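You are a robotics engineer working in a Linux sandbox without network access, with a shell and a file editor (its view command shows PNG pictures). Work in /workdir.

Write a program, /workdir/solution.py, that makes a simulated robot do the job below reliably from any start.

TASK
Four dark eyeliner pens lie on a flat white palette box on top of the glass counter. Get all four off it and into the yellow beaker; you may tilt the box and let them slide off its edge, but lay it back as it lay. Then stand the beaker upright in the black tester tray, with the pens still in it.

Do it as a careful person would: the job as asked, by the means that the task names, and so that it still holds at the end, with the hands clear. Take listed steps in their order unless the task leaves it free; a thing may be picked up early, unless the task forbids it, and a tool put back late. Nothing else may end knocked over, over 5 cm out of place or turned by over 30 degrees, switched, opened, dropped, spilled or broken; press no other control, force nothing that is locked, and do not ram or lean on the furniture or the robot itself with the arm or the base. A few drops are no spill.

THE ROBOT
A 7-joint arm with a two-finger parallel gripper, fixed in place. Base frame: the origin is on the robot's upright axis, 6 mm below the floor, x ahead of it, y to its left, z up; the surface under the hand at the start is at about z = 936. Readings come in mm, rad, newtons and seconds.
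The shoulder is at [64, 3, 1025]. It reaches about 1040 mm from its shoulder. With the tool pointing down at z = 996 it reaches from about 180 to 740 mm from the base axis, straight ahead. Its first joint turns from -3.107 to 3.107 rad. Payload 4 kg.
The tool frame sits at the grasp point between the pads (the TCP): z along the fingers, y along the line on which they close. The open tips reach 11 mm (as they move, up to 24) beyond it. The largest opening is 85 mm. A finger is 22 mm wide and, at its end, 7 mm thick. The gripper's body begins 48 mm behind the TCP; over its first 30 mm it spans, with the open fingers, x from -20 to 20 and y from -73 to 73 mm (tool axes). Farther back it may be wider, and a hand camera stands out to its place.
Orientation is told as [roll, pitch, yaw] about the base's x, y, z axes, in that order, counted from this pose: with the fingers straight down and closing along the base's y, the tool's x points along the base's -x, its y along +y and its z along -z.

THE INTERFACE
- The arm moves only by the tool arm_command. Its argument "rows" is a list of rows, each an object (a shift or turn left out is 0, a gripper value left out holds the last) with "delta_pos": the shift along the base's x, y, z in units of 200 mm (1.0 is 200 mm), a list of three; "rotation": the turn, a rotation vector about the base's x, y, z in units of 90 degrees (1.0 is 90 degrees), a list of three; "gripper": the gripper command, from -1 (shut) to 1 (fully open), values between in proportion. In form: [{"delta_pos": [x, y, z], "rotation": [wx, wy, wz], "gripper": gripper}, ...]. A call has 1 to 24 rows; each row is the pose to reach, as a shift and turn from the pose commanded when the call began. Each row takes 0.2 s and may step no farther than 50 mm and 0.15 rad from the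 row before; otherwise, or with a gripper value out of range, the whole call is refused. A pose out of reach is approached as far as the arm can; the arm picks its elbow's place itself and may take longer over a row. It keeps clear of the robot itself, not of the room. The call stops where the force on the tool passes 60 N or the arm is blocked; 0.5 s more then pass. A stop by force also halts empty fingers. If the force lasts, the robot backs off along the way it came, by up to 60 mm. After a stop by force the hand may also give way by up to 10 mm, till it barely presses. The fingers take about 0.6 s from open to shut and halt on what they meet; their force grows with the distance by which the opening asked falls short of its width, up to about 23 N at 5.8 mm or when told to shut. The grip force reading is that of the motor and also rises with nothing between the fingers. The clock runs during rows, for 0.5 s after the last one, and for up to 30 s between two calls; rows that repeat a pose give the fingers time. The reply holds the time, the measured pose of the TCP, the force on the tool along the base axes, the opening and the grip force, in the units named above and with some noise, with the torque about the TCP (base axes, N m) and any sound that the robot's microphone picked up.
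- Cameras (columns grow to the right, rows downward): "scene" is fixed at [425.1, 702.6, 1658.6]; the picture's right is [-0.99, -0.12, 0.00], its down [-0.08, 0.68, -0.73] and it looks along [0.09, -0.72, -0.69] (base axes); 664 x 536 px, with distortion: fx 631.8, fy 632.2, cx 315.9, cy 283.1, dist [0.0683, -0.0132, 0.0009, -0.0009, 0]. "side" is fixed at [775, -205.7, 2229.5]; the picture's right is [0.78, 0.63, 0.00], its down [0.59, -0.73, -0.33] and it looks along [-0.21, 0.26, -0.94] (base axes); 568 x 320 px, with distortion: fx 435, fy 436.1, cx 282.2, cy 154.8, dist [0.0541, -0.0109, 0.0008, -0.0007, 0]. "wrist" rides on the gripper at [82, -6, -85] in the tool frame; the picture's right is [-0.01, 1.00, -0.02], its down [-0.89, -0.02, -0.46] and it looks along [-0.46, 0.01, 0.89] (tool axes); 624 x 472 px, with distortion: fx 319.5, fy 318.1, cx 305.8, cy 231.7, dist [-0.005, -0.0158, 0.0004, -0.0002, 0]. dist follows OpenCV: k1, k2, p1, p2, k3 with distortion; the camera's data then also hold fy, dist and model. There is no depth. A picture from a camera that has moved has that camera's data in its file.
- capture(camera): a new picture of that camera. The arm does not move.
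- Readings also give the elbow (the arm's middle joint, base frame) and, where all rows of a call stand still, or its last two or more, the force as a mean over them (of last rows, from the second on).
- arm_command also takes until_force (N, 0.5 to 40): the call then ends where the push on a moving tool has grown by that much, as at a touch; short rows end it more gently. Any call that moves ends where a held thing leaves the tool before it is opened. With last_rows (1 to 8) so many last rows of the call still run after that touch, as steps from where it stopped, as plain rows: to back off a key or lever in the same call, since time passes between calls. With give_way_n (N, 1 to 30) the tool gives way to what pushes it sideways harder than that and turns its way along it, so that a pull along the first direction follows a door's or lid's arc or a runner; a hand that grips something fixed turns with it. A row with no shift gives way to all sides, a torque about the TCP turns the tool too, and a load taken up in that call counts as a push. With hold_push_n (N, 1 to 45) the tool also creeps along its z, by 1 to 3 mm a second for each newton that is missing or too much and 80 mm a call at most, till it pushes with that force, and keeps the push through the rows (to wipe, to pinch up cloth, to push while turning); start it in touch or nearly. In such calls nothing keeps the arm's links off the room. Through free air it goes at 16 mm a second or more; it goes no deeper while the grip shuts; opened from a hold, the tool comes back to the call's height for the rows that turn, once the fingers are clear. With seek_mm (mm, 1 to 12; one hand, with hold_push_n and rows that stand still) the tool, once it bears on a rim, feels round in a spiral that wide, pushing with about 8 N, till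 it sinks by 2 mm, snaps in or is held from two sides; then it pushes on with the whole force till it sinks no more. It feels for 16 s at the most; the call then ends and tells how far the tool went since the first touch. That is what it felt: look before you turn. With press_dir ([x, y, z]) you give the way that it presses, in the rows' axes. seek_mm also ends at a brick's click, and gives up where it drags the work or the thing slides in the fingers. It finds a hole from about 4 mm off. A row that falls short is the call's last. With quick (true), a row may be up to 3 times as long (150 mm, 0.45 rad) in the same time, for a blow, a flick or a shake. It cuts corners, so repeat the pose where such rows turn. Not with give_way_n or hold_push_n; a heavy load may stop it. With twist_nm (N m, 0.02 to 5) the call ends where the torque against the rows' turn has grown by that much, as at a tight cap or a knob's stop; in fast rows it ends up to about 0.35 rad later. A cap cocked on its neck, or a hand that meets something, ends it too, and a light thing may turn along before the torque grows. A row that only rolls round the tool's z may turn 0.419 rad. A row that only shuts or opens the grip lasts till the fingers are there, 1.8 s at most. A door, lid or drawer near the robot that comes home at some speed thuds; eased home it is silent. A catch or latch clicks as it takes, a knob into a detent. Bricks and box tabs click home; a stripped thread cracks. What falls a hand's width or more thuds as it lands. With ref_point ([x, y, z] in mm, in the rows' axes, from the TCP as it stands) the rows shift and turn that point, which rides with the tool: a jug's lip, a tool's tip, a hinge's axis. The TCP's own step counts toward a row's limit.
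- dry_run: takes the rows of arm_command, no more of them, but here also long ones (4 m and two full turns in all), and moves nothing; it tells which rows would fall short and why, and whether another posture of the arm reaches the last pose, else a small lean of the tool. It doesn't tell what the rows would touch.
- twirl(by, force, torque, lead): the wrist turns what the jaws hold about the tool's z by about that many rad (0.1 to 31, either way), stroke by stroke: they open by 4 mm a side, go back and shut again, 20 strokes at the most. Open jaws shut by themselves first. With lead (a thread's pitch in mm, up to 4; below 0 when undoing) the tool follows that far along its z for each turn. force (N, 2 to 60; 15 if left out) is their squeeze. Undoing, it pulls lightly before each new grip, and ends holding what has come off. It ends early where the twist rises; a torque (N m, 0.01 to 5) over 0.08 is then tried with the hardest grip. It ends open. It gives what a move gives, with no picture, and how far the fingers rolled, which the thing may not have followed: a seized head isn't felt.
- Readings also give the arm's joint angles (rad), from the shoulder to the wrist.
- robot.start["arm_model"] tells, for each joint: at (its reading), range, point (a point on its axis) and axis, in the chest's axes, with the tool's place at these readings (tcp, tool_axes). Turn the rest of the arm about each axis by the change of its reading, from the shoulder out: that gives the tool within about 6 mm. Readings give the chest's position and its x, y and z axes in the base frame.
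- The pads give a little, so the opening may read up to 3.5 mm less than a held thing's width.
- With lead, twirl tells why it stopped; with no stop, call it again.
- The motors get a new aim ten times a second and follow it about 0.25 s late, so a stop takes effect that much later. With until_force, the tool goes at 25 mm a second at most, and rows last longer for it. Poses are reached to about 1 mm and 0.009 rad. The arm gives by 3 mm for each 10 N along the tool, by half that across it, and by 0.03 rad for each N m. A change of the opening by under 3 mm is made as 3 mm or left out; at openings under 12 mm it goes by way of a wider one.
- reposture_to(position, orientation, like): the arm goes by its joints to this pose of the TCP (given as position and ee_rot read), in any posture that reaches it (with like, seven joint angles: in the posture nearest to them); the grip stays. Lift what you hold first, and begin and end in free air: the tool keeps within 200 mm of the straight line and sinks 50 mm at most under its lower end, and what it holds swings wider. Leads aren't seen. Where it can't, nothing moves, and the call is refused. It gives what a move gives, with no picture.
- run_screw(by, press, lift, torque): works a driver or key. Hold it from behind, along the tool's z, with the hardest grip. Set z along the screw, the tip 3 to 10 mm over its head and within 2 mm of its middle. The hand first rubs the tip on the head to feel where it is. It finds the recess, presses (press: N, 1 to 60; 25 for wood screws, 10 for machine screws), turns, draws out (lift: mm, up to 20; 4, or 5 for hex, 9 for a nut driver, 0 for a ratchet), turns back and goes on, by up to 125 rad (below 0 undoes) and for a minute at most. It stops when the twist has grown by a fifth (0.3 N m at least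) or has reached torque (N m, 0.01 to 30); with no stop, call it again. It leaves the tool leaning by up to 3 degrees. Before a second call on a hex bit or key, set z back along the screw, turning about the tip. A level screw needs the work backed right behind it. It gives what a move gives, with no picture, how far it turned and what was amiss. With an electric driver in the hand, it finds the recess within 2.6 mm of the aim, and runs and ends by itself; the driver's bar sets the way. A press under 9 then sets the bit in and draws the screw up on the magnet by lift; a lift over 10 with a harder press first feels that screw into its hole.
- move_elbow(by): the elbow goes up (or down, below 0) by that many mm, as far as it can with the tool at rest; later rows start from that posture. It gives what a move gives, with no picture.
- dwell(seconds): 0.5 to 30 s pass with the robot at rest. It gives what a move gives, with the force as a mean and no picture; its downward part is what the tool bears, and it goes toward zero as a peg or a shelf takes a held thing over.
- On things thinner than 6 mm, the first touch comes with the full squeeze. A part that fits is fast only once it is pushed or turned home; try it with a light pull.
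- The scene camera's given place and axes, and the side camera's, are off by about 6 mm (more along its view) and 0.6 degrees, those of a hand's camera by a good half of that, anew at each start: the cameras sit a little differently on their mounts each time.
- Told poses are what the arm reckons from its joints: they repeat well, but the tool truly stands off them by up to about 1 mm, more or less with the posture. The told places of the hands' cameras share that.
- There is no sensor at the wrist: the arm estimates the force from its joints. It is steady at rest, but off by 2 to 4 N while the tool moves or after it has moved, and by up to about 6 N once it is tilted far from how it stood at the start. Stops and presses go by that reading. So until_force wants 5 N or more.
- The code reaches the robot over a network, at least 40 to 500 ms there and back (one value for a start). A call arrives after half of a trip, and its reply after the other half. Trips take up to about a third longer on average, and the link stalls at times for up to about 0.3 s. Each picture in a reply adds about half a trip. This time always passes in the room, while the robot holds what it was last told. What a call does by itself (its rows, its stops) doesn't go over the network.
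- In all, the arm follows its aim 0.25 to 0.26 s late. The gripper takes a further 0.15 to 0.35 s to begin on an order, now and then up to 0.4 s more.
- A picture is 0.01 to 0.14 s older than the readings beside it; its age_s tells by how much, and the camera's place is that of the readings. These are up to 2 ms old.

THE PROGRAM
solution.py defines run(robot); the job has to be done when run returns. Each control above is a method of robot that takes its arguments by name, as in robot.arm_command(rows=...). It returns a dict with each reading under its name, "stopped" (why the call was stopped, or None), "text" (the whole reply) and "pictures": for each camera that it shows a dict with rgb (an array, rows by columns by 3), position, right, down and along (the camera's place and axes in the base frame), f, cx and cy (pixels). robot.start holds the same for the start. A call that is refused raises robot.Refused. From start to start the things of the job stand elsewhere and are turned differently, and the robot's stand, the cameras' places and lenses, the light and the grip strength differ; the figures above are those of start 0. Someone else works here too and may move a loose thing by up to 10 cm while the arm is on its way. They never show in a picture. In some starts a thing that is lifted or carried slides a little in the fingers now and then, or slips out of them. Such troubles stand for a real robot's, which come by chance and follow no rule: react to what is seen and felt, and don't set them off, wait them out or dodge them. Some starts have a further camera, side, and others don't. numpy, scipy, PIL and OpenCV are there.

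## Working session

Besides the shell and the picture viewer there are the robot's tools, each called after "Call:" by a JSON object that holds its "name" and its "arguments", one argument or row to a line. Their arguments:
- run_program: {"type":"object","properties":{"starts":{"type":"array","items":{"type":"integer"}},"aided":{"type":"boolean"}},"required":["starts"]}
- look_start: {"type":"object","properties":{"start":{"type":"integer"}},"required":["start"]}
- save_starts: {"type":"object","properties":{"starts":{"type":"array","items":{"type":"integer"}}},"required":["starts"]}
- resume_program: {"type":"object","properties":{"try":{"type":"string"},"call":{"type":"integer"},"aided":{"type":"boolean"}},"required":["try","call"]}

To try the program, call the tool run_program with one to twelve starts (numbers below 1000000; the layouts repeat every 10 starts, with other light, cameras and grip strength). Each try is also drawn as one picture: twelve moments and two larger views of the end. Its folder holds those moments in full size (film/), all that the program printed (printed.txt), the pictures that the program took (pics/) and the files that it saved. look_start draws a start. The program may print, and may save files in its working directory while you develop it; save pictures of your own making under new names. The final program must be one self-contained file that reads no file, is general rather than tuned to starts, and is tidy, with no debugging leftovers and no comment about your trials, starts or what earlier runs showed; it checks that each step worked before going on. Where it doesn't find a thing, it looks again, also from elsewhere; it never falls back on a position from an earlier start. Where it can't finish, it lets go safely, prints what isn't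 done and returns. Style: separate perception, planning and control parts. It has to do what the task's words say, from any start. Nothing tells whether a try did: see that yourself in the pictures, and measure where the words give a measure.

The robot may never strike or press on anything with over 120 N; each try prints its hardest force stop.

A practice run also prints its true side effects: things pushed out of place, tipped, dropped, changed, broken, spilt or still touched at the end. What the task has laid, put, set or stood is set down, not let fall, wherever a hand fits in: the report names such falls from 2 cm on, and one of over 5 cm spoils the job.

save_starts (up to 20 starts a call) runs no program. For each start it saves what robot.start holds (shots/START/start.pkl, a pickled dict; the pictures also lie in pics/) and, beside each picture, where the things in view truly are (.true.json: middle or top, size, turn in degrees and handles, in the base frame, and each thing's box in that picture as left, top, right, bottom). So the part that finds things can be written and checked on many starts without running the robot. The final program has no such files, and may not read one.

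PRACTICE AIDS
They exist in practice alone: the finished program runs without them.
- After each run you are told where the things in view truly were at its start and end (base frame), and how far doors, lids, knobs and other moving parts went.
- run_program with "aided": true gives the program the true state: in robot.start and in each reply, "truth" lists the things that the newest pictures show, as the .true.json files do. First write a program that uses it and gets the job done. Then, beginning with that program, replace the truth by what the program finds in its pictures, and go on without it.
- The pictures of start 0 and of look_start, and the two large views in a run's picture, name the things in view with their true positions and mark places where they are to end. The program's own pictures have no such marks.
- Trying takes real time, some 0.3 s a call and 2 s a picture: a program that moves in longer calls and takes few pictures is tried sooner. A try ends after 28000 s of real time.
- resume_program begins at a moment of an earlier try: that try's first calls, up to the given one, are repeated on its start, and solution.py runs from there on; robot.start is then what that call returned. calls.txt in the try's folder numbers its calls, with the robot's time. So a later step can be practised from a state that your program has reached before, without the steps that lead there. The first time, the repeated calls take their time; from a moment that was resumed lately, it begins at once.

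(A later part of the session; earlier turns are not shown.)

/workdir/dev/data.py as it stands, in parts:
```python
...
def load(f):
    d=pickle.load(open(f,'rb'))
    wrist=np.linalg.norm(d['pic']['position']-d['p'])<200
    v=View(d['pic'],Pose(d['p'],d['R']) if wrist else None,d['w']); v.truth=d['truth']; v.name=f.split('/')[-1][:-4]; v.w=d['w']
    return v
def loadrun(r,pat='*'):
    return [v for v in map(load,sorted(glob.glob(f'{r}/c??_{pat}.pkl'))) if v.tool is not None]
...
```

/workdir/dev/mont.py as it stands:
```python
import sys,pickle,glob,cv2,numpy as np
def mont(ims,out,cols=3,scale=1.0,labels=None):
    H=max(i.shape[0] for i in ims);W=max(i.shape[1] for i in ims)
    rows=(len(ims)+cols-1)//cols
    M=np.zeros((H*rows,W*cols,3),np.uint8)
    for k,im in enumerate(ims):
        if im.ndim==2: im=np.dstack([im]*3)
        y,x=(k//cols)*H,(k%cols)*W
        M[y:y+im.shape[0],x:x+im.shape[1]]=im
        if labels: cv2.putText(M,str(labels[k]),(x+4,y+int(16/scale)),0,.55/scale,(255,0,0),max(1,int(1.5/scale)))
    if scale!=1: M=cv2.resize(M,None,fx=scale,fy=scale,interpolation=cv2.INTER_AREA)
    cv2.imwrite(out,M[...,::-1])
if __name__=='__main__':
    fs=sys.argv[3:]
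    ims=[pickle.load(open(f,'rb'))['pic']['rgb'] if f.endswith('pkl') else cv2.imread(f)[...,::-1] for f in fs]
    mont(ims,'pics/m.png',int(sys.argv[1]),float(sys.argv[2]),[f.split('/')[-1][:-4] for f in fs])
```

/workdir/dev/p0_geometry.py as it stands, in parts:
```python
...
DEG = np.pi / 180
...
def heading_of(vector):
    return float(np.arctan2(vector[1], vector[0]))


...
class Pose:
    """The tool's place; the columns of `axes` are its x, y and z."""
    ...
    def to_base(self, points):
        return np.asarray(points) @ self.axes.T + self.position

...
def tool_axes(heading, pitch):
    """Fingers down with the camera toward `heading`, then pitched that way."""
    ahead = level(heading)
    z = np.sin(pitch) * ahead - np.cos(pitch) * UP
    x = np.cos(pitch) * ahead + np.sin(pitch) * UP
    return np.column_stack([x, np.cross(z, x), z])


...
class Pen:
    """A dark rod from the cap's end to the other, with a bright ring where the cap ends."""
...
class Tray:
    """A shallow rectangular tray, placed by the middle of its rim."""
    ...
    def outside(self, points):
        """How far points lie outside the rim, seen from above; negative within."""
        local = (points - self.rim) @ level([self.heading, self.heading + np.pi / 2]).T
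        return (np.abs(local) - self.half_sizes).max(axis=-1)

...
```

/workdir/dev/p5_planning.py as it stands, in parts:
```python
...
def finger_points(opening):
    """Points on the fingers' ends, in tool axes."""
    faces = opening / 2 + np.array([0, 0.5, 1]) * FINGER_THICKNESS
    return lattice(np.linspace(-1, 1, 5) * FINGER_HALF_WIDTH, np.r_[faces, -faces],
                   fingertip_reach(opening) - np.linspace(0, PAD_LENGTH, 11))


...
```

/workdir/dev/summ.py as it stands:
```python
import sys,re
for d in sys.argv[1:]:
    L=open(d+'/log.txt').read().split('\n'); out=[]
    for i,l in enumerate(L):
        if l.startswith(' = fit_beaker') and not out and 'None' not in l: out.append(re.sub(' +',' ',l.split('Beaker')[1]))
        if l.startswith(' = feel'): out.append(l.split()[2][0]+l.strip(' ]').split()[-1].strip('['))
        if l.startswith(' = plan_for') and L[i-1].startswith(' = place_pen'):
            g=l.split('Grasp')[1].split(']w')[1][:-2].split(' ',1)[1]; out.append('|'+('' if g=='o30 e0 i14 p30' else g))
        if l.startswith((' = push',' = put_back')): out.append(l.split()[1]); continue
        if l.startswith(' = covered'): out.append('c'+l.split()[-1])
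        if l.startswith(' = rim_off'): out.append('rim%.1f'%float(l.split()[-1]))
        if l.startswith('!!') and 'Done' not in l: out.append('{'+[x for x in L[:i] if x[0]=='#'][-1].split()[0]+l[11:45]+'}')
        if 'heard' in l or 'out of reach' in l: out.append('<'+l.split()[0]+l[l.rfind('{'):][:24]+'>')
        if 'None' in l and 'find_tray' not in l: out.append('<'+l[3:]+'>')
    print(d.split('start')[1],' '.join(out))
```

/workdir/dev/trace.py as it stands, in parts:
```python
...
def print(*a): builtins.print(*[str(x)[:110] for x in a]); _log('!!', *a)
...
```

Call:
{"name": "run_program", "arguments": {
  "starts": [133,134,135,136,137,138,139,140,141,142]
}}

```text
start 133: the program ran to its end; ended at 351 s after 146 calls; force stops 0; side effects: none; picture: runs/021_start133/film.png
truly, at the start (base frame, mm): eyeliner middle [367.0, 155.0, 958.0], turned -133.0 degrees; staff beaker middle [681.0, 279.0, 980.0], turned 12.0 degrees; eyeliner middle [394.0, 183.0, 958.0], turned -133.0 degrees; eyeliner middle [420.0, 212.0, 957.0], turned -133.0 degrees; eyeliner middle [446.0, 240.0, 956.0], turned -133.0 degrees; tester tray top [574.0, 83.0, 937.0], turned -115.0 degrees; price gun middle [383.0, 480.0, 991.0], turned -57.0 degrees; price gun trigger middle [406.0, 445.0, 952.0], turned to -0.0 degrees (shut 0.0, open 16.0); eyeshadow palette box middle [402.0, 201.0, 942.0], turned -133.0 degrees; separated polish bottle middle [243.0, 663.0, 974.0], turned -43.0 degrees; brush drawer middle [221.0, 441.0, 802.0], slid to 0.0 (shut 0.0, open 304.0); separated polish bottle middle [210.0, 694.0, 974.0], turned -43.0 degrees
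truly, at the end (base frame, mm): eyeliner middle [582.0, 89.0, 996.0], turned 108.0 degrees; staff beaker middle [574.0, 84.0, 984.0], turned -3.0 degrees; eyeliner middle [596.0, 82.0, 999.0], turned 104.0 degrees; eyeliner middle [578.0, 66.0, 999.0], turned 105.0 degrees; eyeliner middle [577.0, 102.0, 998.0], turned 113.0 degrees; black tester tray middle [574.0, 83.0, 947.0], turned -115.0 degrees; eyeshadow palette box middle [503.0, 149.0, 904.0], turned -133.0 degrees; emery board middle [690.0, 27.0, 934.0], turned -120.0 degrees; emery board middle [688.0, 3.0, 936.0], turned -105.0 degrees; eyeshadow palette box middle [402.0, 201.0, 942.0], turned -133.0 degrees; emery board middle [706.0, 13.0, 934.0], turned -122.0 degrees; emery board middle [709.0, -3.0, 936.0], turned -108.0 degrees; emery board middle [719.0, 13.0, 938.0], turned -133.0 degrees; emery board middle [722.0, -1.0, 934.0], turned -125.0 degrees; emery board middle [726.0, -14.0, 941.0], turned -102.0 degrees; emery board middle [727.0, -14.0, 936.0], turned -110.0 degrees
truly, parts that move: price gun trigger turns from 0 (shut) to 16 (open) degrees: -0 at the start, -0 to -0 on the way, -0 at the end; brush drawer slides from 0 (shut) to 304 (open) mm: 0 at the start, 0 to 0 on the way, 0 at the end
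Setback: a closer look showed no pen where one was expected.
Setback: the arm stopped in row 4: the held thing left the tool.
Done: the pens are in the beaker, and the beaker stands in the tray.

start 134: the program ran to its end; ended at 241 s after 126 calls; force stops 0; side effects: none; picture: runs/021_start134/film.png
truly, at the start (base frame, mm): eyeliner middle [418.0, 116.0, 947.0], turned -141.0 degrees; staff beaker middle [748.0, 146.0, 968.0], turned 113.0 degrees; eyeliner middle [446.0, 139.0, 946.0], turned -141.0 degrees; eyeliner middle [474.0, 162.0, 946.0], turned -141.0 degrees; eyeliner middle [502.0, 185.0, 945.0], turned -141.0 degrees; tester tray top [618.0, 47.0, 927.0], turned -136.0 degrees; eyeshadow palette box middle [458.0, 153.0, 932.0], turned -141.0 degrees; price gun middle [502.0, 464.0, 981.0], turned -65.0 degrees; price gun trigger middle [520.0, 426.0, 942.0], turned to -0.0 degrees (shut 0.0, open 16.0)
truly, at the end (base frame, mm): eyeliner middle [628.0, 60.0, 986.0], turned 107.0 degrees; staff beaker middle [618.0, 48.0, 972.0], turned 107.0 degrees; eyeliner middle [620.0, 29.0, 987.0], turned 105.0 degrees; eyeliner middle [636.0, 33.0, 988.0], turned 100.0 degrees; eyeliner middle [628.0, 47.0, 985.0], turned 107.0 degrees; black tester tray middle [618.0, 47.0, 937.0], turned -136.0 degrees; eyeshadow palette box middle [549.0, 83.0, 893.0], turned -141.0 degrees; eyeshadow palette box middle [458.0, 153.0, 932.0], turned -141.0 degrees; emery board middle [726.0, -25.0, 924.0], turned -127.0 degrees; emery board middle [716.0, -88.0, 926.0], turned -113.0 degrees; emery board middle [736.0, -79.0, 924.0], turned -130.0 degrees; emery board middle [749.0, -82.0, 928.0], turned -141.0 degrees; emery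 board middle [737.0, -96.0, 926.0], turned -116.0 degrees; emery board middle [750.0, -96.0, 924.0], turned -133.0 degrees; eyeshadow palette box middle [693.0, 197.0, 893.0], turned -141.0 degrees; emery board middle [753.0, -111.0, 931.0], turned -110.0 degrees
truly, parts that move: price gun trigger turns from 0 (shut) to 16 (open) degrees: -0 at the start, -0 to -0 on the way, -0 at the end; brush drawer slides from 0 (shut) to 304 (open) mm: 0 at the start, 0 to 0 on the way, 0 at the end
Done: the pens are in the beaker, and the beaker stands in the tray.

start 135: the program ran to its end; ended at 226 s after 120 calls; force stops 0; side effects: none; picture: runs/021_start135/film.png
truly, at the start (base frame, mm): eyeliner middle [420.0, 134.0, 954.0], turned -141.0 degrees; staff beaker middle [730.0, 174.0, 979.0], turned 82.0 degrees; eyeliner middle [448.0, 157.0, 953.0], turned -141.0 degrees; eyeliner middle [477.0, 180.0, 953.0], turned -141.0 degrees; eyeliner middle [509.0, 206.0, 952.0], turned -141.0 degrees; tester tray top [606.0, 35.0, 934.0], turned -126.0 degrees; price gun middle [450.0, 496.0, 988.0], turned -7.0 degrees; eyeshadow palette box middle [458.0, 174.0, 939.0], turned -141.0 degrees; price gun trigger middle [493.0, 491.0, 949.0], turned to -0.0 degrees (shut 0.0, open 16.0)
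truly, at the end (base frame, mm): eyeliner middle [614.0, 50.0, 989.0], turned 99.0 degrees; staff beaker middle [606.0, 35.0, 983.0], turned 70.0 degrees; eyeliner middle [595.0, 27.0, 991.0], turned 96.0 degrees; eyeliner middle [620.0, 20.0, 991.0], turned 94.0 degrees; eyeliner middle [615.0, 36.0, 989.0], turned 149.0 degrees; black tester tray middle [606.0, 35.0, 943.0], turned -126.0 degrees; eyeshadow palette box middle [552.0, 105.0, 901.0], turned -141.0 degrees; emery board middle [687.0, -36.0, 931.0], turned 47.0 degrees; eyeshadow palette box middle [458.0, 174.0, 939.0], turned -141.0 degrees; emery board middle [717.0, -46.0, 931.0], turned -125.0 degrees; emery board middle [715.0, -66.0, 933.0], turned -113.0 degrees; emery board middle [735.0, -75.0, 933.0], turned -116.0 degrees; emery board middle [747.0, -61.0, 935.0], turned -141.0 degrees; emery board middle [748.0, -75.0, 931.0], turned -133.0 degrees; emery board middle [751.0, -89.0, 938.0], turned -110.0 degrees; emery board middle [752.0, -89.0, 933.0], turned -118.0 degrees
truly, parts that move: price gun trigger turns from 0 (shut) to 16 (open) degrees: -0 at the start, -0 to -0 on the way, -0 at the end; brush drawer slides from 0 (shut) to 304 (open) mm: 0 at the start, 0 to 0 on the way, 0 at the end
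Done: the pens are in the beaker, and the beaker stands in the tray.

start 136: the program ran to its end; ended at 276 s after 128 calls; force stops 0; side effects: none; picture: runs/021_start136/film.png
truly, at the start (base frame, mm): eyeliner middle [375.0, 187.0, 953.0], turned -132.0 degrees; staff beaker middle [632.0, 305.0, 976.0], turned 37.0 degrees; eyeliner middle [401.0, 216.0, 953.0], turned -132.0 degrees; eyeliner middle [426.0, 245.0, 952.0], turned -132.0 degrees; eyeliner middle [452.0, 274.0, 952.0], turned -132.0 degrees; tester tray top [582.0, 158.0, 932.0], turned -127.0 degrees; eyeshadow palette box middle [409.0, 234.0, 937.0], turned -132.0 degrees; eyeshadow palette box middle [510.0, 185.0, 899.0], turned -132.0 degrees; black tester tray middle [582.0, 158.0, 942.0], turned -127.0 degrees; price gun trigger middle [360.0, 486.0, 947.0], turned to -0.0 degrees (shut 0.0, open 16.0)
truly, at the end (base frame, mm): eyeliner middle [577.0, 133.0, 995.0], turned 107.0 degrees; staff beaker middle [581.0, 158.0, 980.0], turned 27.0 degrees; eyeliner middle [578.0, 173.0, 991.0], turned 111.0 degrees; eyeliner middle [600.0, 153.0, 995.0], turned 107.0 degrees; eyeliner middle [593.0, 169.0, 993.0], turned 112.0 degrees; tester tray top [582.0, 158.0, 932.0], turned -127.0 degrees; black tester tray middle [582.0, 158.0, 942.0], turned -127.0 degrees; eyeshadow palette box middle [510.0, 185.0, 899.0], turned -132.0 degrees; emery board middle [675.0, 58.0, 929.0], turned -107.0 degrees; eyeshadow palette box middle [410.0, 234.0, 937.0], turned -132.0 degrees; emery board middle [702.0, 82.0, 929.0], turned -107.0 degrees; emery board middle [698.0, 44.0, 931.0], turned -104.0 degrees; emery board middle [729.0, 54.0, 934.0], turned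 -131.0 degrees; emery board middle [719.0, 38.0, 931.0], turned -106.0 degrees; emery board middle [732.0, 40.0, 929.0], turned -124.0 degrees; emery board middle [737.0, 27.0, 936.0], turned -101.0 degrees
truly, parts that move: price gun trigger turns from 0 (shut) to 16 (open) degrees: -0 at the start, -0 to -0 on the way, -0 at the end; brush drawer slides from 0 (shut) to 304 (open) mm: 0 at the start, 0 to 0 on the way, 0 at the end
Setback: a closer look showed no pen where one was expected.
Done: the pens are in the beaker, and the beaker stands in the tray.

start 137: the program ran to its end; ended at 242 s after 131 calls; force stops 0; side effects: none; picture: runs/021_start137/film.png
truly, at the start (base frame, mm): eyeliner middle [397.0, 126.0, 958.0], turned -137.0 degrees; staff beaker middle [659.0, 226.0, 978.0], turned 28.0 degrees; eyeliner middle [422.0, 149.0, 957.0], turned -137.0 degrees; eyeliner middle [448.0, 172.0, 957.0], turned -137.0 degrees; eyeliner middle [473.0, 196.0, 956.0], turned -137.0 degrees; tester tray top [586.0, 41.0, 938.0], turned -133.0 degrees; black tester tray middle [586.0, 41.0, 948.0], turned -133.0 degrees; eyeshadow palette box middle [435.0, 161.0, 943.0], turned -137.0 degrees; eyeshadow palette box middle [537.0, 93.0, 906.0], turned -137.0 degrees; nail sticker sheet middle [682.0, -170.0, 935.0], its own corners [[675.0, -134.0, 934.0], [646.0, -164.0, 934.0], [688.0, -206.0, 934.0], [718.0, -176.0, 934.0]], 100% lying open
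truly, at the end (base frame, mm): eyeliner middle [588.0, 61.0, 999.0], turned 89.0 degrees; staff beaker middle [585.0, 40.0, 982.0], turned 13.0 degrees; eyeliner middle [602.0, 26.0, 999.0], turned 109.0 degrees; eyeliner middle [600.0, 54.0, 999.0], turned 117.0 degrees; eyeliner middle [596.0, 41.0, 996.0], turned 115.0 degrees; black tester tray middle [586.0, 41.0, 948.0], turned -133.0 degrees; eyeshadow palette box middle [537.0, 93.0, 906.0], turned -137.0 degrees; eyeshadow palette box middle [435.0, 161.0, 943.0], turned -138.0 degrees; emery board middle [714.0, -43.0, 935.0], turned -124.0 degrees; emery board middle [710.0, -68.0, 938.0], turned -110.0 degrees; emery board middle [729.0, -59.0, 935.0], turned -127.0 degrees; emery board middle [731.0, -75.0, 938.0], turned -112.0 degrees; emery board middle [743.0, -60.0, 940.0], turned -137.0 degrees; emery board middle [744.0, -74.0, 935.0], turned -130.0 degrees; emery board middle [748.0, -88.0, 943.0], turned -107.0 degrees; emery board middle [748.0, -87.0, 938.0], turned -115.0 degrees
truly, parts that move: price gun trigger turns from 0 (shut) to 16 (open) degrees: -0 at the start, -0 to -0 on the way, -0 at the end; brush drawer slides from 0 (shut) to 304 (open) mm: 0 at the start, 0 to 0 on the way, 0 at the end
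Setback: a closer look showed no pen where one was expected.
Done: the pens are in the beaker, and the beaker stands in the tray.

start 138: the program ran to its end; ended at 225 s after 119 calls; force stops 0; side effects: none; picture: runs/021_start138/film.png
truly, at the start (base frame, mm): eyeliner middle [445.0, 194.0, 961.0], turned -138.0 degrees; staff beaker middle [759.0, 277.0, 988.0], turned 56.0 degrees; eyeliner middle [471.0, 218.0, 961.0], turned -138.0 degrees; eyeliner middle [497.0, 242.0, 960.0], turned -138.0 degrees; eyeliner middle [524.0, 265.0, 960.0], turned -138.0 degrees; tester tray top [656.0, 87.0, 942.0], turned -109.0 degrees; eyeshadow palette box middle [484.0, 230.0, 947.0], turned -138.0 degrees; price gun trigger middle [510.0, 521.0, 957.0], turned to -0.0 degrees (shut 0.0, open 16.0); price gun middle [504.0, 563.0, 996.0], turned -82.0 degrees; eyeshadow palette box middle [584.0, 164.0, 908.0], turned -138.0 degrees
truly, at the end (base frame, mm): eyeliner middle [655.0, 108.0, 1003.0], turned 113.0 degrees; staff beaker middle [656.0, 87.0, 992.0], turned 43.0 degrees; eyeliner middle [668.0, 102.0, 1004.0], turned 110.0 degrees; eyeliner middle [670.0, 72.0, 1004.0], turned 108.0 degrees; eyeliner middle [665.0, 89.0, 1001.0], turned 110.0 degrees; black tester tray middle [656.0, 87.0, 952.0], turned -109.0 degrees; eyeshadow palette box middle [584.0, 164.0, 908.0], turned -138.0 degrees; emery board middle [760.0, 26.0, 939.0], turned -125.0 degrees; emery board middle [756.0, 1.0, 941.0], turned -110.0 degrees; eyeshadow palette box middle [484.0, 230.0, 947.0], turned -138.0 degrees; emery board middle [774.0, 10.0, 939.0], turned -127.0 degrees; emery board middle [776.0, -6.0, 941.0], turned -113.0 degrees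; emery board middle [788.0, 9.0, 943.0], turned -138.0 degrees; emery board middle [789.0, -5.0, 939.0], turned -130.0 degrees; emery board middle [794.0, -21.0, 946.0], turned -107.0 degrees; emery board middle [794.0, -19.0, 941.0], turned -115.0 degrees
truly, parts that move: price gun trigger turns from 0 (shut) to 16 (open) degrees: -0 at the start, -0 to -0 on the way, -0 at the end; brush drawer slides from 0 (shut) to 304 (open) mm: 0 at the start, 0 to 0 on the way, 0 at the end
Done: the pens are in the beaker, and the beaker stands in the tray.

start 139: the program ran to its end; ended at 306 s after 165 calls; force stops 0; side effects: none; picture: runs/021_start139/film.png
truly, at the start (base frame, mm): eyeliner middle [463.0, 142.0, 949.0], turned -137.0 degrees; staff beaker middle [815.0, 227.0, 969.0], turned 65.0 degrees; eyeliner middle [491.0, 168.0, 948.0], turned -137.0 degrees; eyeliner middle [519.0, 195.0, 948.0], turned -137.0 degrees; eyeliner middle [547.0, 221.0, 947.0], turned -137.0 degrees; tester tray top [682.0, 67.0, 928.0], turned -104.0 degrees; eyeshadow palette box middle [501.0, 186.0, 933.0], turned -137.0 degrees; eyeshadow palette box middle [597.0, 127.0, 895.0], turned -137.0 degrees; black tester tray middle [682.0, 67.0, 938.0], turned -104.0 degrees; price gun middle [472.0, 436.0, 981.0], turned -1.0 degrees
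truly, at the end (base frame, mm): eyeliner middle [700.0, 57.0, 988.0], turned 109.0 degrees; staff beaker middle [684.0, 68.0, 972.0], turned 59.0 degrees; eyeliner middle [670.0, 79.0, 988.0], turned 127.0 degrees; eyeliner middle [691.0, 73.0, 986.0], turned 123.0 degrees; eyeliner middle [686.0, 59.0, 989.0], turned 110.0 degrees; tester tray top [682.0, 67.0, 928.0], turned -104.0 degrees; black tester tray middle [682.0, 67.0, 938.0], turned -104.0 degrees; eyeshadow palette box middle [597.0, 127.0, 895.0], turned -137.0 degrees; emery board middle [777.0, -6.0, 925.0], turned -123.0 degrees; emery board middle [773.0, -31.0, 927.0], turned -109.0 degrees; eyeshadow palette box middle [501.0, 186.0, 933.0], turned -137.0 degrees; emery board middle [791.0, -22.0, 925.0], turned -126.0 degrees; emery board middle [805.0, -23.0, 929.0], turned -136.0 degrees; emery board middle [794.0, -38.0, 927.0], turned -111.0 degrees; emery board middle [807.0, -37.0, 925.0], turned -129.0 degrees; emery board middle [811.0, -51.0, 932.0], turned -106.0 degrees
truly, parts that move: price gun trigger turns from 0 (shut) to 16 (open) degrees: -0 at the start, -0 to -0 on the way, -0 at the end; brush drawer slides from 0 (shut) to 304 (open) mm: 0 at the start, 0 to 0 on the way, 0 at the end
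Setback: the arm stopped in row 4: the held thing left the tool.
Setback: the arm stopped in row 6: the held thing left the tool.
Setback: the pen is not between the fingers.
Done: the pens are in the beaker, and the beaker stands in the tray.

start 140: the program ran to its end; ended at 277 s after 135 calls; force stops 0; side effects: none; picture: runs/021_start140/film.png
truly, at the start (base frame, mm): eyeliner middle [424.0, 133.0, 959.0], turned -142.0 degrees; staff beaker middle [714.0, 255.0, 983.0], turned -30.0 degrees; eyeliner middle [451.0, 154.0, 959.0], turned -142.0 degrees; eyeliner middle [477.0, 175.0, 958.0], turned -142.0 degrees; eyeliner middle [504.0, 196.0, 958.0], turned -142.0 degrees; tester tray top [609.0, 19.0, 940.0], turned -128.0 degrees; eyeshadow palette box middle [465.0, 164.0, 945.0], turned -142.0 degrees; black tester tray middle [609.0, 19.0, 950.0], turned -128.0 degrees; eyeshadow palette box middle [563.0, 88.0, 907.0], turned -142.0 degrees; nail sticker sheet middle [688.0, -186.0, 937.0], its own corners [[684.0, -149.0, 937.0], [653.0, -177.0, 937.0], [693.0, -222.0, 937.0], [724.0, -194.0, 937.0]], 100% lying open; emery board middle [718.0, -51.0, 938.0], turned -135.0 degrees; emery board middle [725.0, -84.0, 940.0], turned -114.0 degrees
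truly, at the end (base frame, mm): eyeliner middle [615.0, 27.0, 996.0], turned 115.0 degrees; staff beaker middle [610.0, 21.0, 986.0], turned -48.0 degrees; eyeliner middle [623.0, 2.0, 1001.0], turned 123.0 degrees; eyeliner middle [625.0, 16.0, 999.0], turned 117.0 degrees; eyeliner middle [616.0, 41.0, 1000.0], turned 99.0 degrees; tester tray top [609.0, 19.0, 940.0], turned -128.0 degrees; black tester tray middle [609.0, 19.0, 950.0], turned -128.0 degrees; eyeshadow palette box middle [563.0, 88.0, 907.0], turned -142.0 degrees; emery board middle [718.0, -51.0, 938.0], turned -135.0 degrees; eyeshadow palette box middle [465.0, 164.0, 945.0], turned -142.0 degrees; emery board middle [725.0, -84.0, 940.0], turned -114.0 degrees; emery board middle [748.0, -62.0, 938.0], turned -138.0 degrees; emery board middle [744.0, -93.0, 940.0], turned -116.0 degrees; emery board middle [757.0, -80.0, 942.0], turned -141.0 degrees; emery board middle [758.0, -94.0, 938.0], turned -134.0 degrees; emery board middle [760.0, -108.0, 944.0], turned -111.0 degrees
truly, parts that move: price gun trigger turns from 0 (shut) to 16 (open) degrees: -0 at the start, -0 to -0 on the way, -0 at the end; brush drawer slides from 0 (shut) to 304 (open) mm: 0 at the start, 0 to 0 on the way, 0 at the end
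Setback: the arm stopped in row 4: the held thing left the tool.
Done: the pens are in the beaker, and the beaker stands in the tray.

start 141: the program ran to its end; ended at 284 s after 140 calls; force stops 0; side effects: none; picture: runs/021_start141/film.png
truly, at the start (base frame, mm): eyeliner middle [450.0, 137.0, 949.0], turned -139.0 degrees; staff beaker middle [700.0, 325.0, 973.0], turned 165.0 degrees; eyeliner middle [477.0, 160.0, 948.0], turned -139.0 degrees; eyeliner middle [504.0, 183.0, 948.0], turned -139.0 degrees; eyeliner middle [531.0, 207.0, 947.0], turned -139.0 degrees; tester tray top [651.0, 27.0, 929.0], turned -133.0 degrees; eyeshadow palette box middle [490.0, 172.0, 934.0], turned -139.0 degrees; black tester tray middle [651.0, 27.0, 939.0], turned -133.0 degrees; eyeshadow palette box middle [588.0, 104.0, 895.0], turned -139.0 degrees
truly, at the end (base frame, mm): eyeliner middle [634.0, 45.0, 992.0], turned 120.0 degrees; staff beaker middle [652.0, 28.0, 976.0], turned 133.0 degrees; eyeliner middle [642.0, 27.0, 987.0], turned 131.0 degrees; eyeliner middle [654.0, 3.0, 992.0], turned 57.0 degrees; eyeliner middle [655.0, 17.0, 987.0], turned 131.0 degrees; tester tray top [651.0, 27.0, 929.0], turned -133.0 degrees; black tester tray middle [651.0, 27.0, 939.0], turned -133.0 degrees; eyeshadow palette box middle [588.0, 104.0, 895.0], turned -139.0 degrees; emery board middle [760.0, -38.0, 926.0], turned -126.0 degrees; emery board middle [755.0, -64.0, 928.0], turned -112.0 degrees; eyeshadow palette box middle [490.0, 172.0, 934.0], turned -139.0 degrees; emery board middle [774.0, -55.0, 926.0], turned -129.0 degrees; emery board middle [776.0, -71.0, 928.0], turned -114.0 degrees; emery board middle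 [788.0, -57.0, 930.0], turned -139.0 degrees; emery board middle [789.0, -71.0, 926.0], turned -132.0 degrees; emery board middle [793.0, -86.0, 932.0], turned -109.0 degrees
truly, parts that move: price gun trigger turns from 0 (shut) to 16 (open) degrees: -0 at the start, -0 to -0 on the way, -0 at the end; brush drawer slides from 0 (shut) to 304 (open) mm: 0 at the start, 0 to 0 on the way, 0 at the end
Setback: the held beaker is not where it should be.
Done: the pens are in the beaker, and the beaker stands in the tray.

start 142: the program ran to its end; ended at 241 s after 119 calls; force stops 0; side effects: none; picture: runs/021_start142/film.png
truly, at the start (base frame, mm): eyeliner middle [394.0, 262.0, 947.0], turned -128.0 degrees; staff beaker middle [662.0, 408.0, 970.0], turned -71.0 degrees; eyeliner middle [417.0, 290.0, 946.0], turned -128.0 degrees; eyeliner middle [439.0, 319.0, 946.0], turned -128.0 degrees; eyeliner middle [461.0, 347.0, 945.0], turned -128.0 degrees; tester tray top [591.0, 207.0, 927.0], turned -117.0 degrees; eyeshadow palette box middle [423.0, 308.0, 932.0], turned -128.0 degrees; price gun middle [401.0, 561.0, 981.0], turned -61.0 degrees
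truly, at the end (base frame, mm): eyeliner middle [592.0, 230.0, 984.0], turned 109.0 degrees; staff beaker middle [591.0, 208.0, 974.0], turned -79.0 degrees; eyeliner middle [613.0, 198.0, 985.0], turned 133.0 degrees; eyeliner middle [605.0, 210.0, 983.0], turned 125.0 degrees; eyeliner middle [593.0, 216.0, 981.0], turned 125.0 degrees; tester tray top [591.0, 207.0, 927.0], turned -117.0 degrees; black tester tray middle [591.0, 207.0, 936.0], turned -117.0 degrees; eyeshadow palette box middle [531.0, 261.0, 894.0], turned -128.0 degrees; eyeshadow palette box middle [423.0, 308.0, 932.0], turned -128.0 degrees; emery board middle [716.0, 150.0, 924.0], turned -117.0 degrees; emery board middle [728.0, 128.0, 927.0], turned -101.0 degrees; emery board middle [745.0, 141.0, 924.0], turned -118.0 degrees; emery board middle [749.0, 125.0, 927.0], turned -103.0 degrees; emery board middle [759.0, 142.0, 929.0], turned -128.0 degrees; emery board middle [762.0, 128.0, 924.0], turned -120.0 degrees; emery board middle [769.0, 114.0, 931.0], turned -98.0 degrees
truly, parts that move: price gun trigger turns from 0 (shut) to 16 (open) degrees: -0 at the start, -0 to -0 on the way, -0 at the end; brush drawer slides from 0 (shut) to 304 (open) mm: 0 at the start, 0 to 0 on the way, 0 at the end
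Done: the pens are in the beaker, and the beaker stands in the tray.
```

```bash
cd /workdir
python3 dev/summ.py runs/021* | sed 's/<fit_beaker None> //g'; grep -v "fit_beaker" runs/021_start139/log.txt | grep -n -E "Setback|place_pen Pen|left the tool|feel|w 1[0-9]\.[0-9]  $|w 0" | cut -c1-150 | head -50
```

```text
133 [681.4 280.8 930.2]h97.8r39.0 | T12.7 F-1.3 c61 {#36 a closer look showed no pen where} c60 | T13.5 F-0. c115 | T13.1 {#69 the arm stopped in row 4: the hel} put_back c111 | T14.3 F-0.6 c210 |o30 e0 i14 p45 T9.6 F1.3 c258 F-0.1 rim0.9 rim2.4 T12.2 rim2.4 c270
134 [748.6 146.6 919.6]h92.1r36.4 | T13.6 F0.8 c89 | T14.6 F-1.2 c138 | T13.7 F-0.5 c184 | T12.9 T26.4 F-0.4 c253 F0.2 rim0.6 rim0.6 T11.7 rim1.4 c263
135 [730.4 173.6 928.1]h100.6r39.7 | T13.5 F0.2 c82 | T12.7 F0.1 c107 | T14. F0.8 c147 | T12. F-1. c215 F-0.2 rim0.3 rim0.2 T11.7 rim0.5 c218
136 [630.7 305.9 923.8]h100.3r40.6 | T9.9 F-0.6 c96 <locate_pen None> {#36 a closer look showed no pen where} c92 |o24 e0 i14 p30 T9.7 F-0.1 c171 | T9.5 F0.1 c221 | T10.1 F0.5 c271 F-0. rim0.7 rim0.4 T13. rim1.2 c277
137 [660.1 225.5 929.1]h90.7r38.0 | T11.5 F-0.1 c93 <locate_pen None> {#37 a closer look showed no pen where} c90 | T12.2 F0.4 c152 | T11.8 F0.7 c208 | T11.6 F0.2 c238 F-0.3 rim1.0 rim0.6 T12.3 rim1.8 c277
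138 [758.6 278. 934.8]h102.7r39.4 | T11.6 F-0. c98 | T11.8 F0.5 c134 | T13.1 F-0.3 c230 | T12.2 F-0.2 c278 F0.4 rim0.7 rim1.3 T12.4 rim0.8 c299
139 [812.1 225.2 926.3]h88.2r35.4 | T8.8 {#21 the arm stopped in row 4: the hel} put_back c0 | T9.6 F-0.5 c87 | T8.9 {#56 the arm stopped in row 6: the hel} put_back c90 | T10.9 F-0.2 c139 | T19.6 {#89 the pen is not between the finger} put_back c140 | T9.2 F0.1 c195 | T10.5 T12.4 c273 F0.4 rim0.4 rim2.0 T13.1 rim3.4 c267
140 [712. 256.1 938.6]h91.1r39.7 | T10.2 F-0. c66 | T11.1 {#41 the arm stopped in row 4: the hel} put_back c71 | T11.2 F-0.2 c138 |o30 e0 i14 p45 T11.1 F-0.3 c173 |o30 e0 i14 p45 T9.9 F0.1 c273 F-0. rim0.7 rim0.6 T12.2 rim1.9 c293
141 [698.7 326.4 925.9]h93.9r39.9 | T14. F-0.5 c100 | T13.6 F-0.8 c138 | T12.9 F0.4 c231 | T14.3 F-0.3 c266 F1. rim0.6 rim40.3 {#107 the held beaker is not where it s} T38.6 put_back c237 F0.7 rim1.2 rim1.7 T12.4 rim1.5 c301
142 [661.1 408.7 919.8]h96.6r40.3 | T11.6 F-0.3 c70 | T11.7 F-0. c174 | T12.1 F-0.2 c241 | T10.8 F-0.4 c311 F-0.1 rim0.5 rim0.9 T13.3 rim1.0 c311
25: = place_pen Pen[504.1 263.2 949.9 584.1 177.2 952.1]L117s0.76
29: = feel True [-0.1  0.3  8.8]
31:#19 t38.5 Pose[508.9 258.  967.8]w-74 q [ 1.   0.6  0.2  1.5  0.4  1.1 -1.8] F [2.0, 1.4, 0.1] w 12.8  
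32:#20 t40.0 Pose[ 509.4  257.9 1008.5]w-74 q [ 1.   0.5  0.2  1.4  0.4  1.2 -1.7] F [2.5, 1.6, -1.4] w 12.8  
33:#21 t41.1 Pose[ 546.3  242.4 1034.3]w-85 q [ 0.9  0.5  0.3  1.4  0.3  1.1 -1.8] F [2.3, 0.1, -1.0] w 0.0 stopped in row 4: the held thing left the 
34:!! Setback: the arm stopped in row 4: the held thing left the tool.
52: = place_pen Pen[476.6 236.5 950.  557.5 151.1 948.9]L118s0.77
56: = feel True [-0.2  0.2  9.6]
58:#34 t66.7 Pose[481.5 231.3 968.4]w-72 q [ 0.9  0.5  0.2  1.6  0.5  1.1 -1.8] F [1.8, 2.0, 1.2] w 12.8  
59:#35 t68.0 Pose[ 481.6  231.5 1008.2]w-72 q [ 0.9  0.4  0.2  1.6  0.5  1.2 -1.8] F [1.8, 1.0, -1.0] w 12.8  
60:#36 t72.0 Pose[ 748.   158.4 1170.6]w-146 q [ 0.1  0.6  0.2  0.8 -0.6  1.3 -2.3] F [-1.3, 0.2, -1.4] w 12.8  
64:#38 t74.2 Pose[ 790.7  223.4 1167.3]w-151 q [ 0.1  0.6  0.1  1.  -0.8  0.9 -2.2] F [-0.1, -0.8, -2.5] w 12.8  
65:#39 t79.5 Pose[ 791.   223.3 1046.9]w-150 q [ 0.1  0.7 -0.   1.2 -0.9  0.7 -1.8] F [-0.5, 0.8, 0.2] w 12.8  
66: = feel False [ 0.1  0.3 -0.5]
85: = place_pen Pen[515.8 260.7 950.1 590.1 169.8 949.3]L117s0.77
89: = feel True [ 1.  -0.1  8.9]
91:#54 t106.8 Pose[521.5 255.1 967.9]w-77 q [ 1.   0.6  0.3  1.4  0.4  1.2 -1.8] F [0.5, 1.2, 0.5] w 12.8  
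92:#55 t108.1 Pose[ 521.3  254.9 1008. ]w-77 q [ 1.   0.6  0.3  1.4  0.4  1.3 -1.7] F [1.7, 0.7, -1.0] w 12.8  
93:#56 t109.9 Pose[ 588.4  226.3 1056.2]w-97 q [ 0.8  0.5  0.4  1.3  0.2  1.1 -1.9] F [1.2, -0.2, 0.2] w 0.0 stopped in row 6: the held thing left the
94:!! Setback: the arm stopped in row 6: the held thing left the tool.
111: = place_pen Pen[448.6 210.3 949.3 530.5 123.8 949.1]L119s0.77
115: = feel True [-0.4  0.1 10.9]
117:#69 t136.0 Pose[453.9 204.5 968.8]w-71 q [ 1.   0.4  0.2  1.8  0.5  1.1 -1.9] F [0.5, 1.8, 0.2] w 12.8  
118:#70 t138.2 Pose[ 454.   204.7 1007.4]w-71 q [ 1.   0.4  0.2  1.7  0.5  1.2 -1.8] F [2.2, 0.7, -0.5] w 12.8  
119:#71 t142.2 Pose[ 748.7  158.2 1173.4]w-147 q [ 0.1  0.6  0.2  0.8 -0.7  1.3 -2.3] F [-0.9, 0.1, -1.0] w 12.8  
123:#73 t144.4 Pose[ 793.2  231.8 1167.1]w-151 q [ 0.2  0.6  0.1  0.9 -0.8  0.9 -2.2] F [-0.1, 0.7, -2.3] w 12.8  
124:#74 t149.9 Pose[ 794.7  231.6 1048.5]w-151 q [ 0.1  0.7  0.   1.2 -0.9  0.7 -1.9] F [-1.2, 1.5, -0.1] w 12.8  
125: = feel False [ 0.6 -0.  -0.2]
144: = place_pen Pen[560.1 269.2 931.7 659.  202.6 932. ]L119s0.71
148: = feel True [-0.3  0.6 19.6]
150:#89 t175.2 Pose[566.4 265.6 962.7]w-59 q [ 0.9  0.6  0.3  1.5  0.4  1.  -1.5] F [0.6, 0.6, 2.8] w 0.0  
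151:!! Setback: the pen is not between the fingers.
168: = place_pen Pen[420.6 183.4 951.6 502.2  97.7 948.7]L118s0.77
172: = feel True [0.3 0.3 9.2]
174:#103 t200.7 Pose[426.1 178.4 969.3]w-69 q [ 0.9  0.3  0.1  1.9  0.6  1.1 -1.9] F [0.5, 2.2, 0.1] w 12.8  
175:#104 t202.2 Pose[ 425.9  177.8 1008.6]w-69 q [ 0.9  0.3  0.1  1.8  0.5  1.2 -1.9] F [1.0, 2.6, -1.0] w 12.8  
176:#105 t206.2 Pose[ 747.3  159.2 1171.9]w-146 q [ 0.1  0.6  0.2  0.8 -0.6  1.3 -2.3] F [-1.5, 0.1, -2.3] w 12.8  
180:#107 t208.3 Pose[ 810.7  204.3 1167.5]w-149 q [ 0.1  0.7  0.1  0.8 -0.8  1.  -2.2] F [-1.3, 0.7, -1.6] w 12.8  
181:#108 t213.7 Pose[ 810.5  203.6 1048.5]w-148 q [ 0.1  0.7  0.   1.1 -0.9  0.8 -1.9] F [-1.9, 0.5, 0.1] w 12.8  
182: = feel False [-0.2 -0.1  0.1]
204: = place_pen Pen[566.2 277.1 930.8 665.1 211.6 931.2]L119s0.70
208: = feel True [ 0.1 -0.1 10.5]
210:#125 t243.5 Pose[572.5 272.9 950.3]w-59 q [ 0.8  0.6  0.   1.4  0.6  1.  -1.6] F [0.6, 2.6, 0.5] w 12.8  
211:#126 t245.0 Pose[ 573.1  272.6 1008.3]w-59 q [ 0.7  0.6 -0.   1.3  0.6  1.2 -1.5] F [1.5, 1.9, -1.3] w 12.8  
212:#127 t249.2 Pose[ 746.9  158.5 1172.9]w-147 q [ 0.   0.6  0.   0.8 -0.5  1.2 -2.3] F [-0.5, 2.0, -2.5] w 12.8  
216:#129 t251.0 Pose[ 797.   206.8 1166.6]w-149 q [ 0.   0.6 -0.1  0.9 -0.7  0.9 -2.2] F [-1.8, -0.1, -1.0] w 12.8  
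218: = feel True [-0.3  0.2 12.4]
247: = feel False [ 0.1 -0.   0.4]
260: = feel True [ 0.1  1.  13.1]
```

View /workdir/runs/021_start139/film.png

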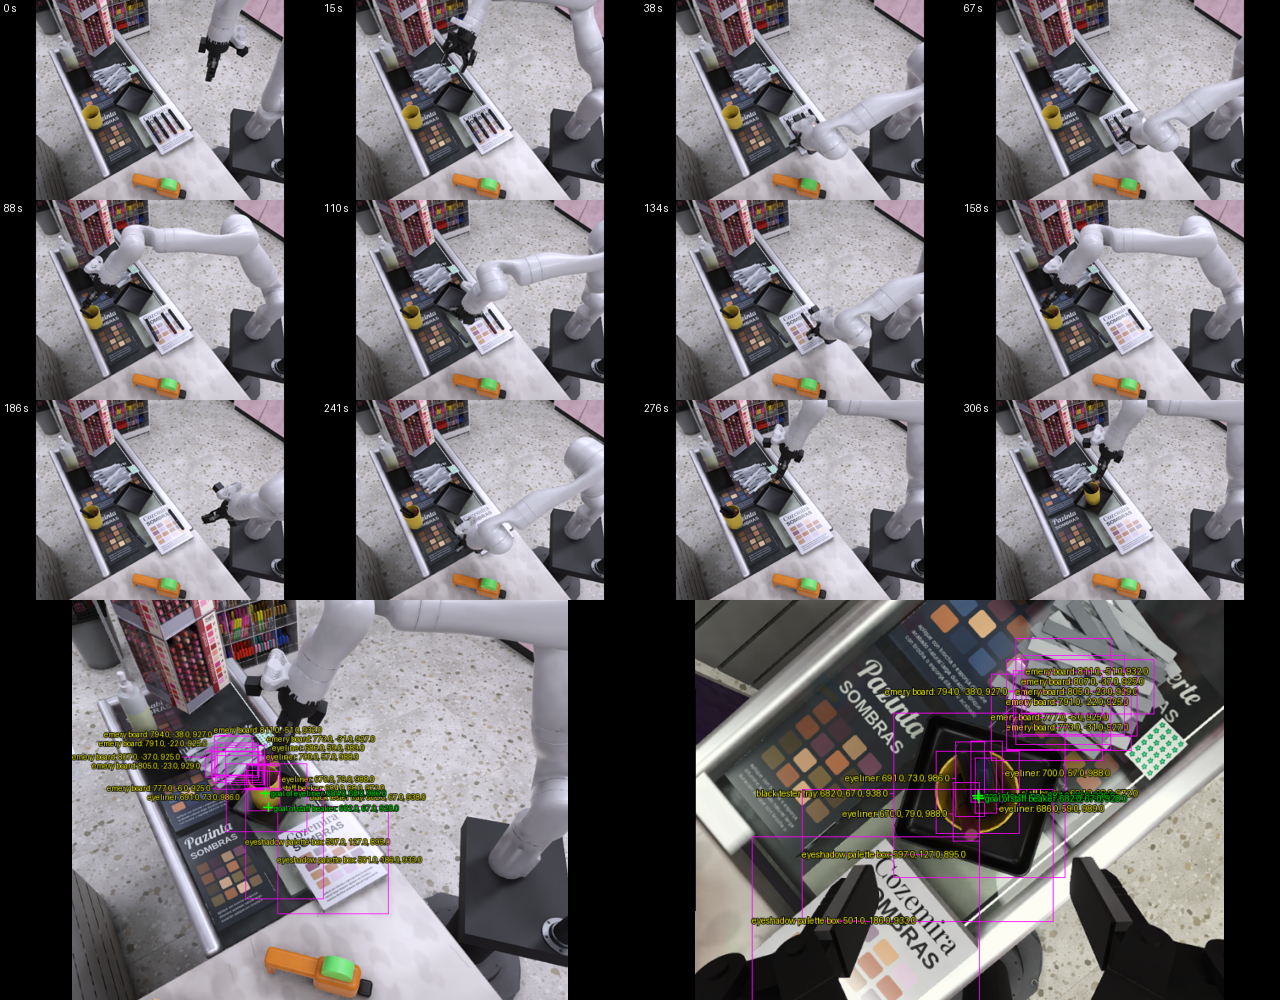

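```bash
cd /workdir && cat > /tmp/b.py <<'E'
exec(open('/workdir/dev/data.py').read())
BOX={}
for k in range(20):
    for f in glob.glob(f'shots/{k}/pics/*.true.json'):
        d=json.load(open(f)); d=d if isinstance(d,list) else d.get('things',d)
        for t in d:
            if 'palette' in t['name'] and t['centre'][2]>925: BOX[k%10]=t
for r in glob.glob('runs/00[2-6]*')+glob.glob('runs/01[6-9]*'):
    k=int(r.split('start')[1])%10
    if k in BOX: continue
    for v in loadrun(r)[:3]:
        for t in v.truth or []:
            if 'palette' in t['name'] and t['centre'][2]>925: BOX[k]=t
pickle.dump(BOX,open('dev/box.pkl','wb'))
for k in sorted(BOX): t=BOX[k]; print(k,t['centre'],t['size'],t['yaw'],t['foot_top_z'])
t=BOX[9]; T=Tray(np.array(t['centre'],float),t['yaw']*DEG,np.array(t['size'][:2])/2)
for p,e in (([566.4,265.6,961.7],[560.1,269.2,931.7,659.,202.6,932.]),([572.5,272.9,949.3],[566.2,277.1,930.8,665.1,211.6,931.2])):
    pen=Pen(np.reshape(e,(2,3))); P=Pose(np.array(p),tool_axes(heading_of(pen.direction),30*DEG)); f=P.to_base(finger_points(30))
    print(T.outside(pen.ends),f[:,2].min(),[round(T.outside(f[f[:,2]<f[:,2].min()+h]).min(),1) for h in (1,5,10,16)])
E
python3 /tmp/b.py; ls runs/021_start139 | grep place_pen | sed -n 9,14p
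```

```text
0 [465.0, 164.0, 945.0] [141.0, 15.0, 178.0] -142.0 [936.0, 953.0]
1 [490.0, 172.0, 934.0] [149.0, 16.0, 189.0] -139.0 [925.0, 943.0]
2 [423.0, 308.0, 932.0] [151.0, 16.0, 191.0] -128.0 [923.0, 941.0]
3 [402.0, 201.0, 942.0] [160.0, 17.0, 202.0] -133.0 [933.0, 952.0]
4 [458.0, 153.0, 932.0] [152.0, 16.0, 192.0] -141.0 [923.0, 941.0]
5 [458.0, 175.0, 939.0] [153.0, 16.0, 193.0] -141.0 [930.0, 948.0]
6 [409.0, 234.0, 937.0] [162.0, 17.0, 205.0] -132.0 [928.0, 947.0]
7 [435.0, 161.0, 943.0] [144.0, 15.0, 182.0] -137.0 [934.0, 952.0]
8 [484.0, 231.0, 947.0] [148.0, 16.0, 187.0] -138.0 [938.0, 955.0]
9 [501.0, 186.0, 933.0] [160.0, 17.0, 203.0] -137.0 [923.0, 943.0]
[20.  87.1] 935.8484030110658 [np.float64(0.7), np.float64(0.3), np.float64(0.3), np.float64(0.3)]
[29.8 84.7] 923.4484030110657 [np.float64(10.2), np.float64(9.8), np.float64(8.9), np.float64(8.4)]
c22_place_pen.pkl
c23_place_pen.pkl
c25_place_pen.pkl
c26_place_pen.pkl
c31_place_pen.pkl
c32_place_pen.pkl
```

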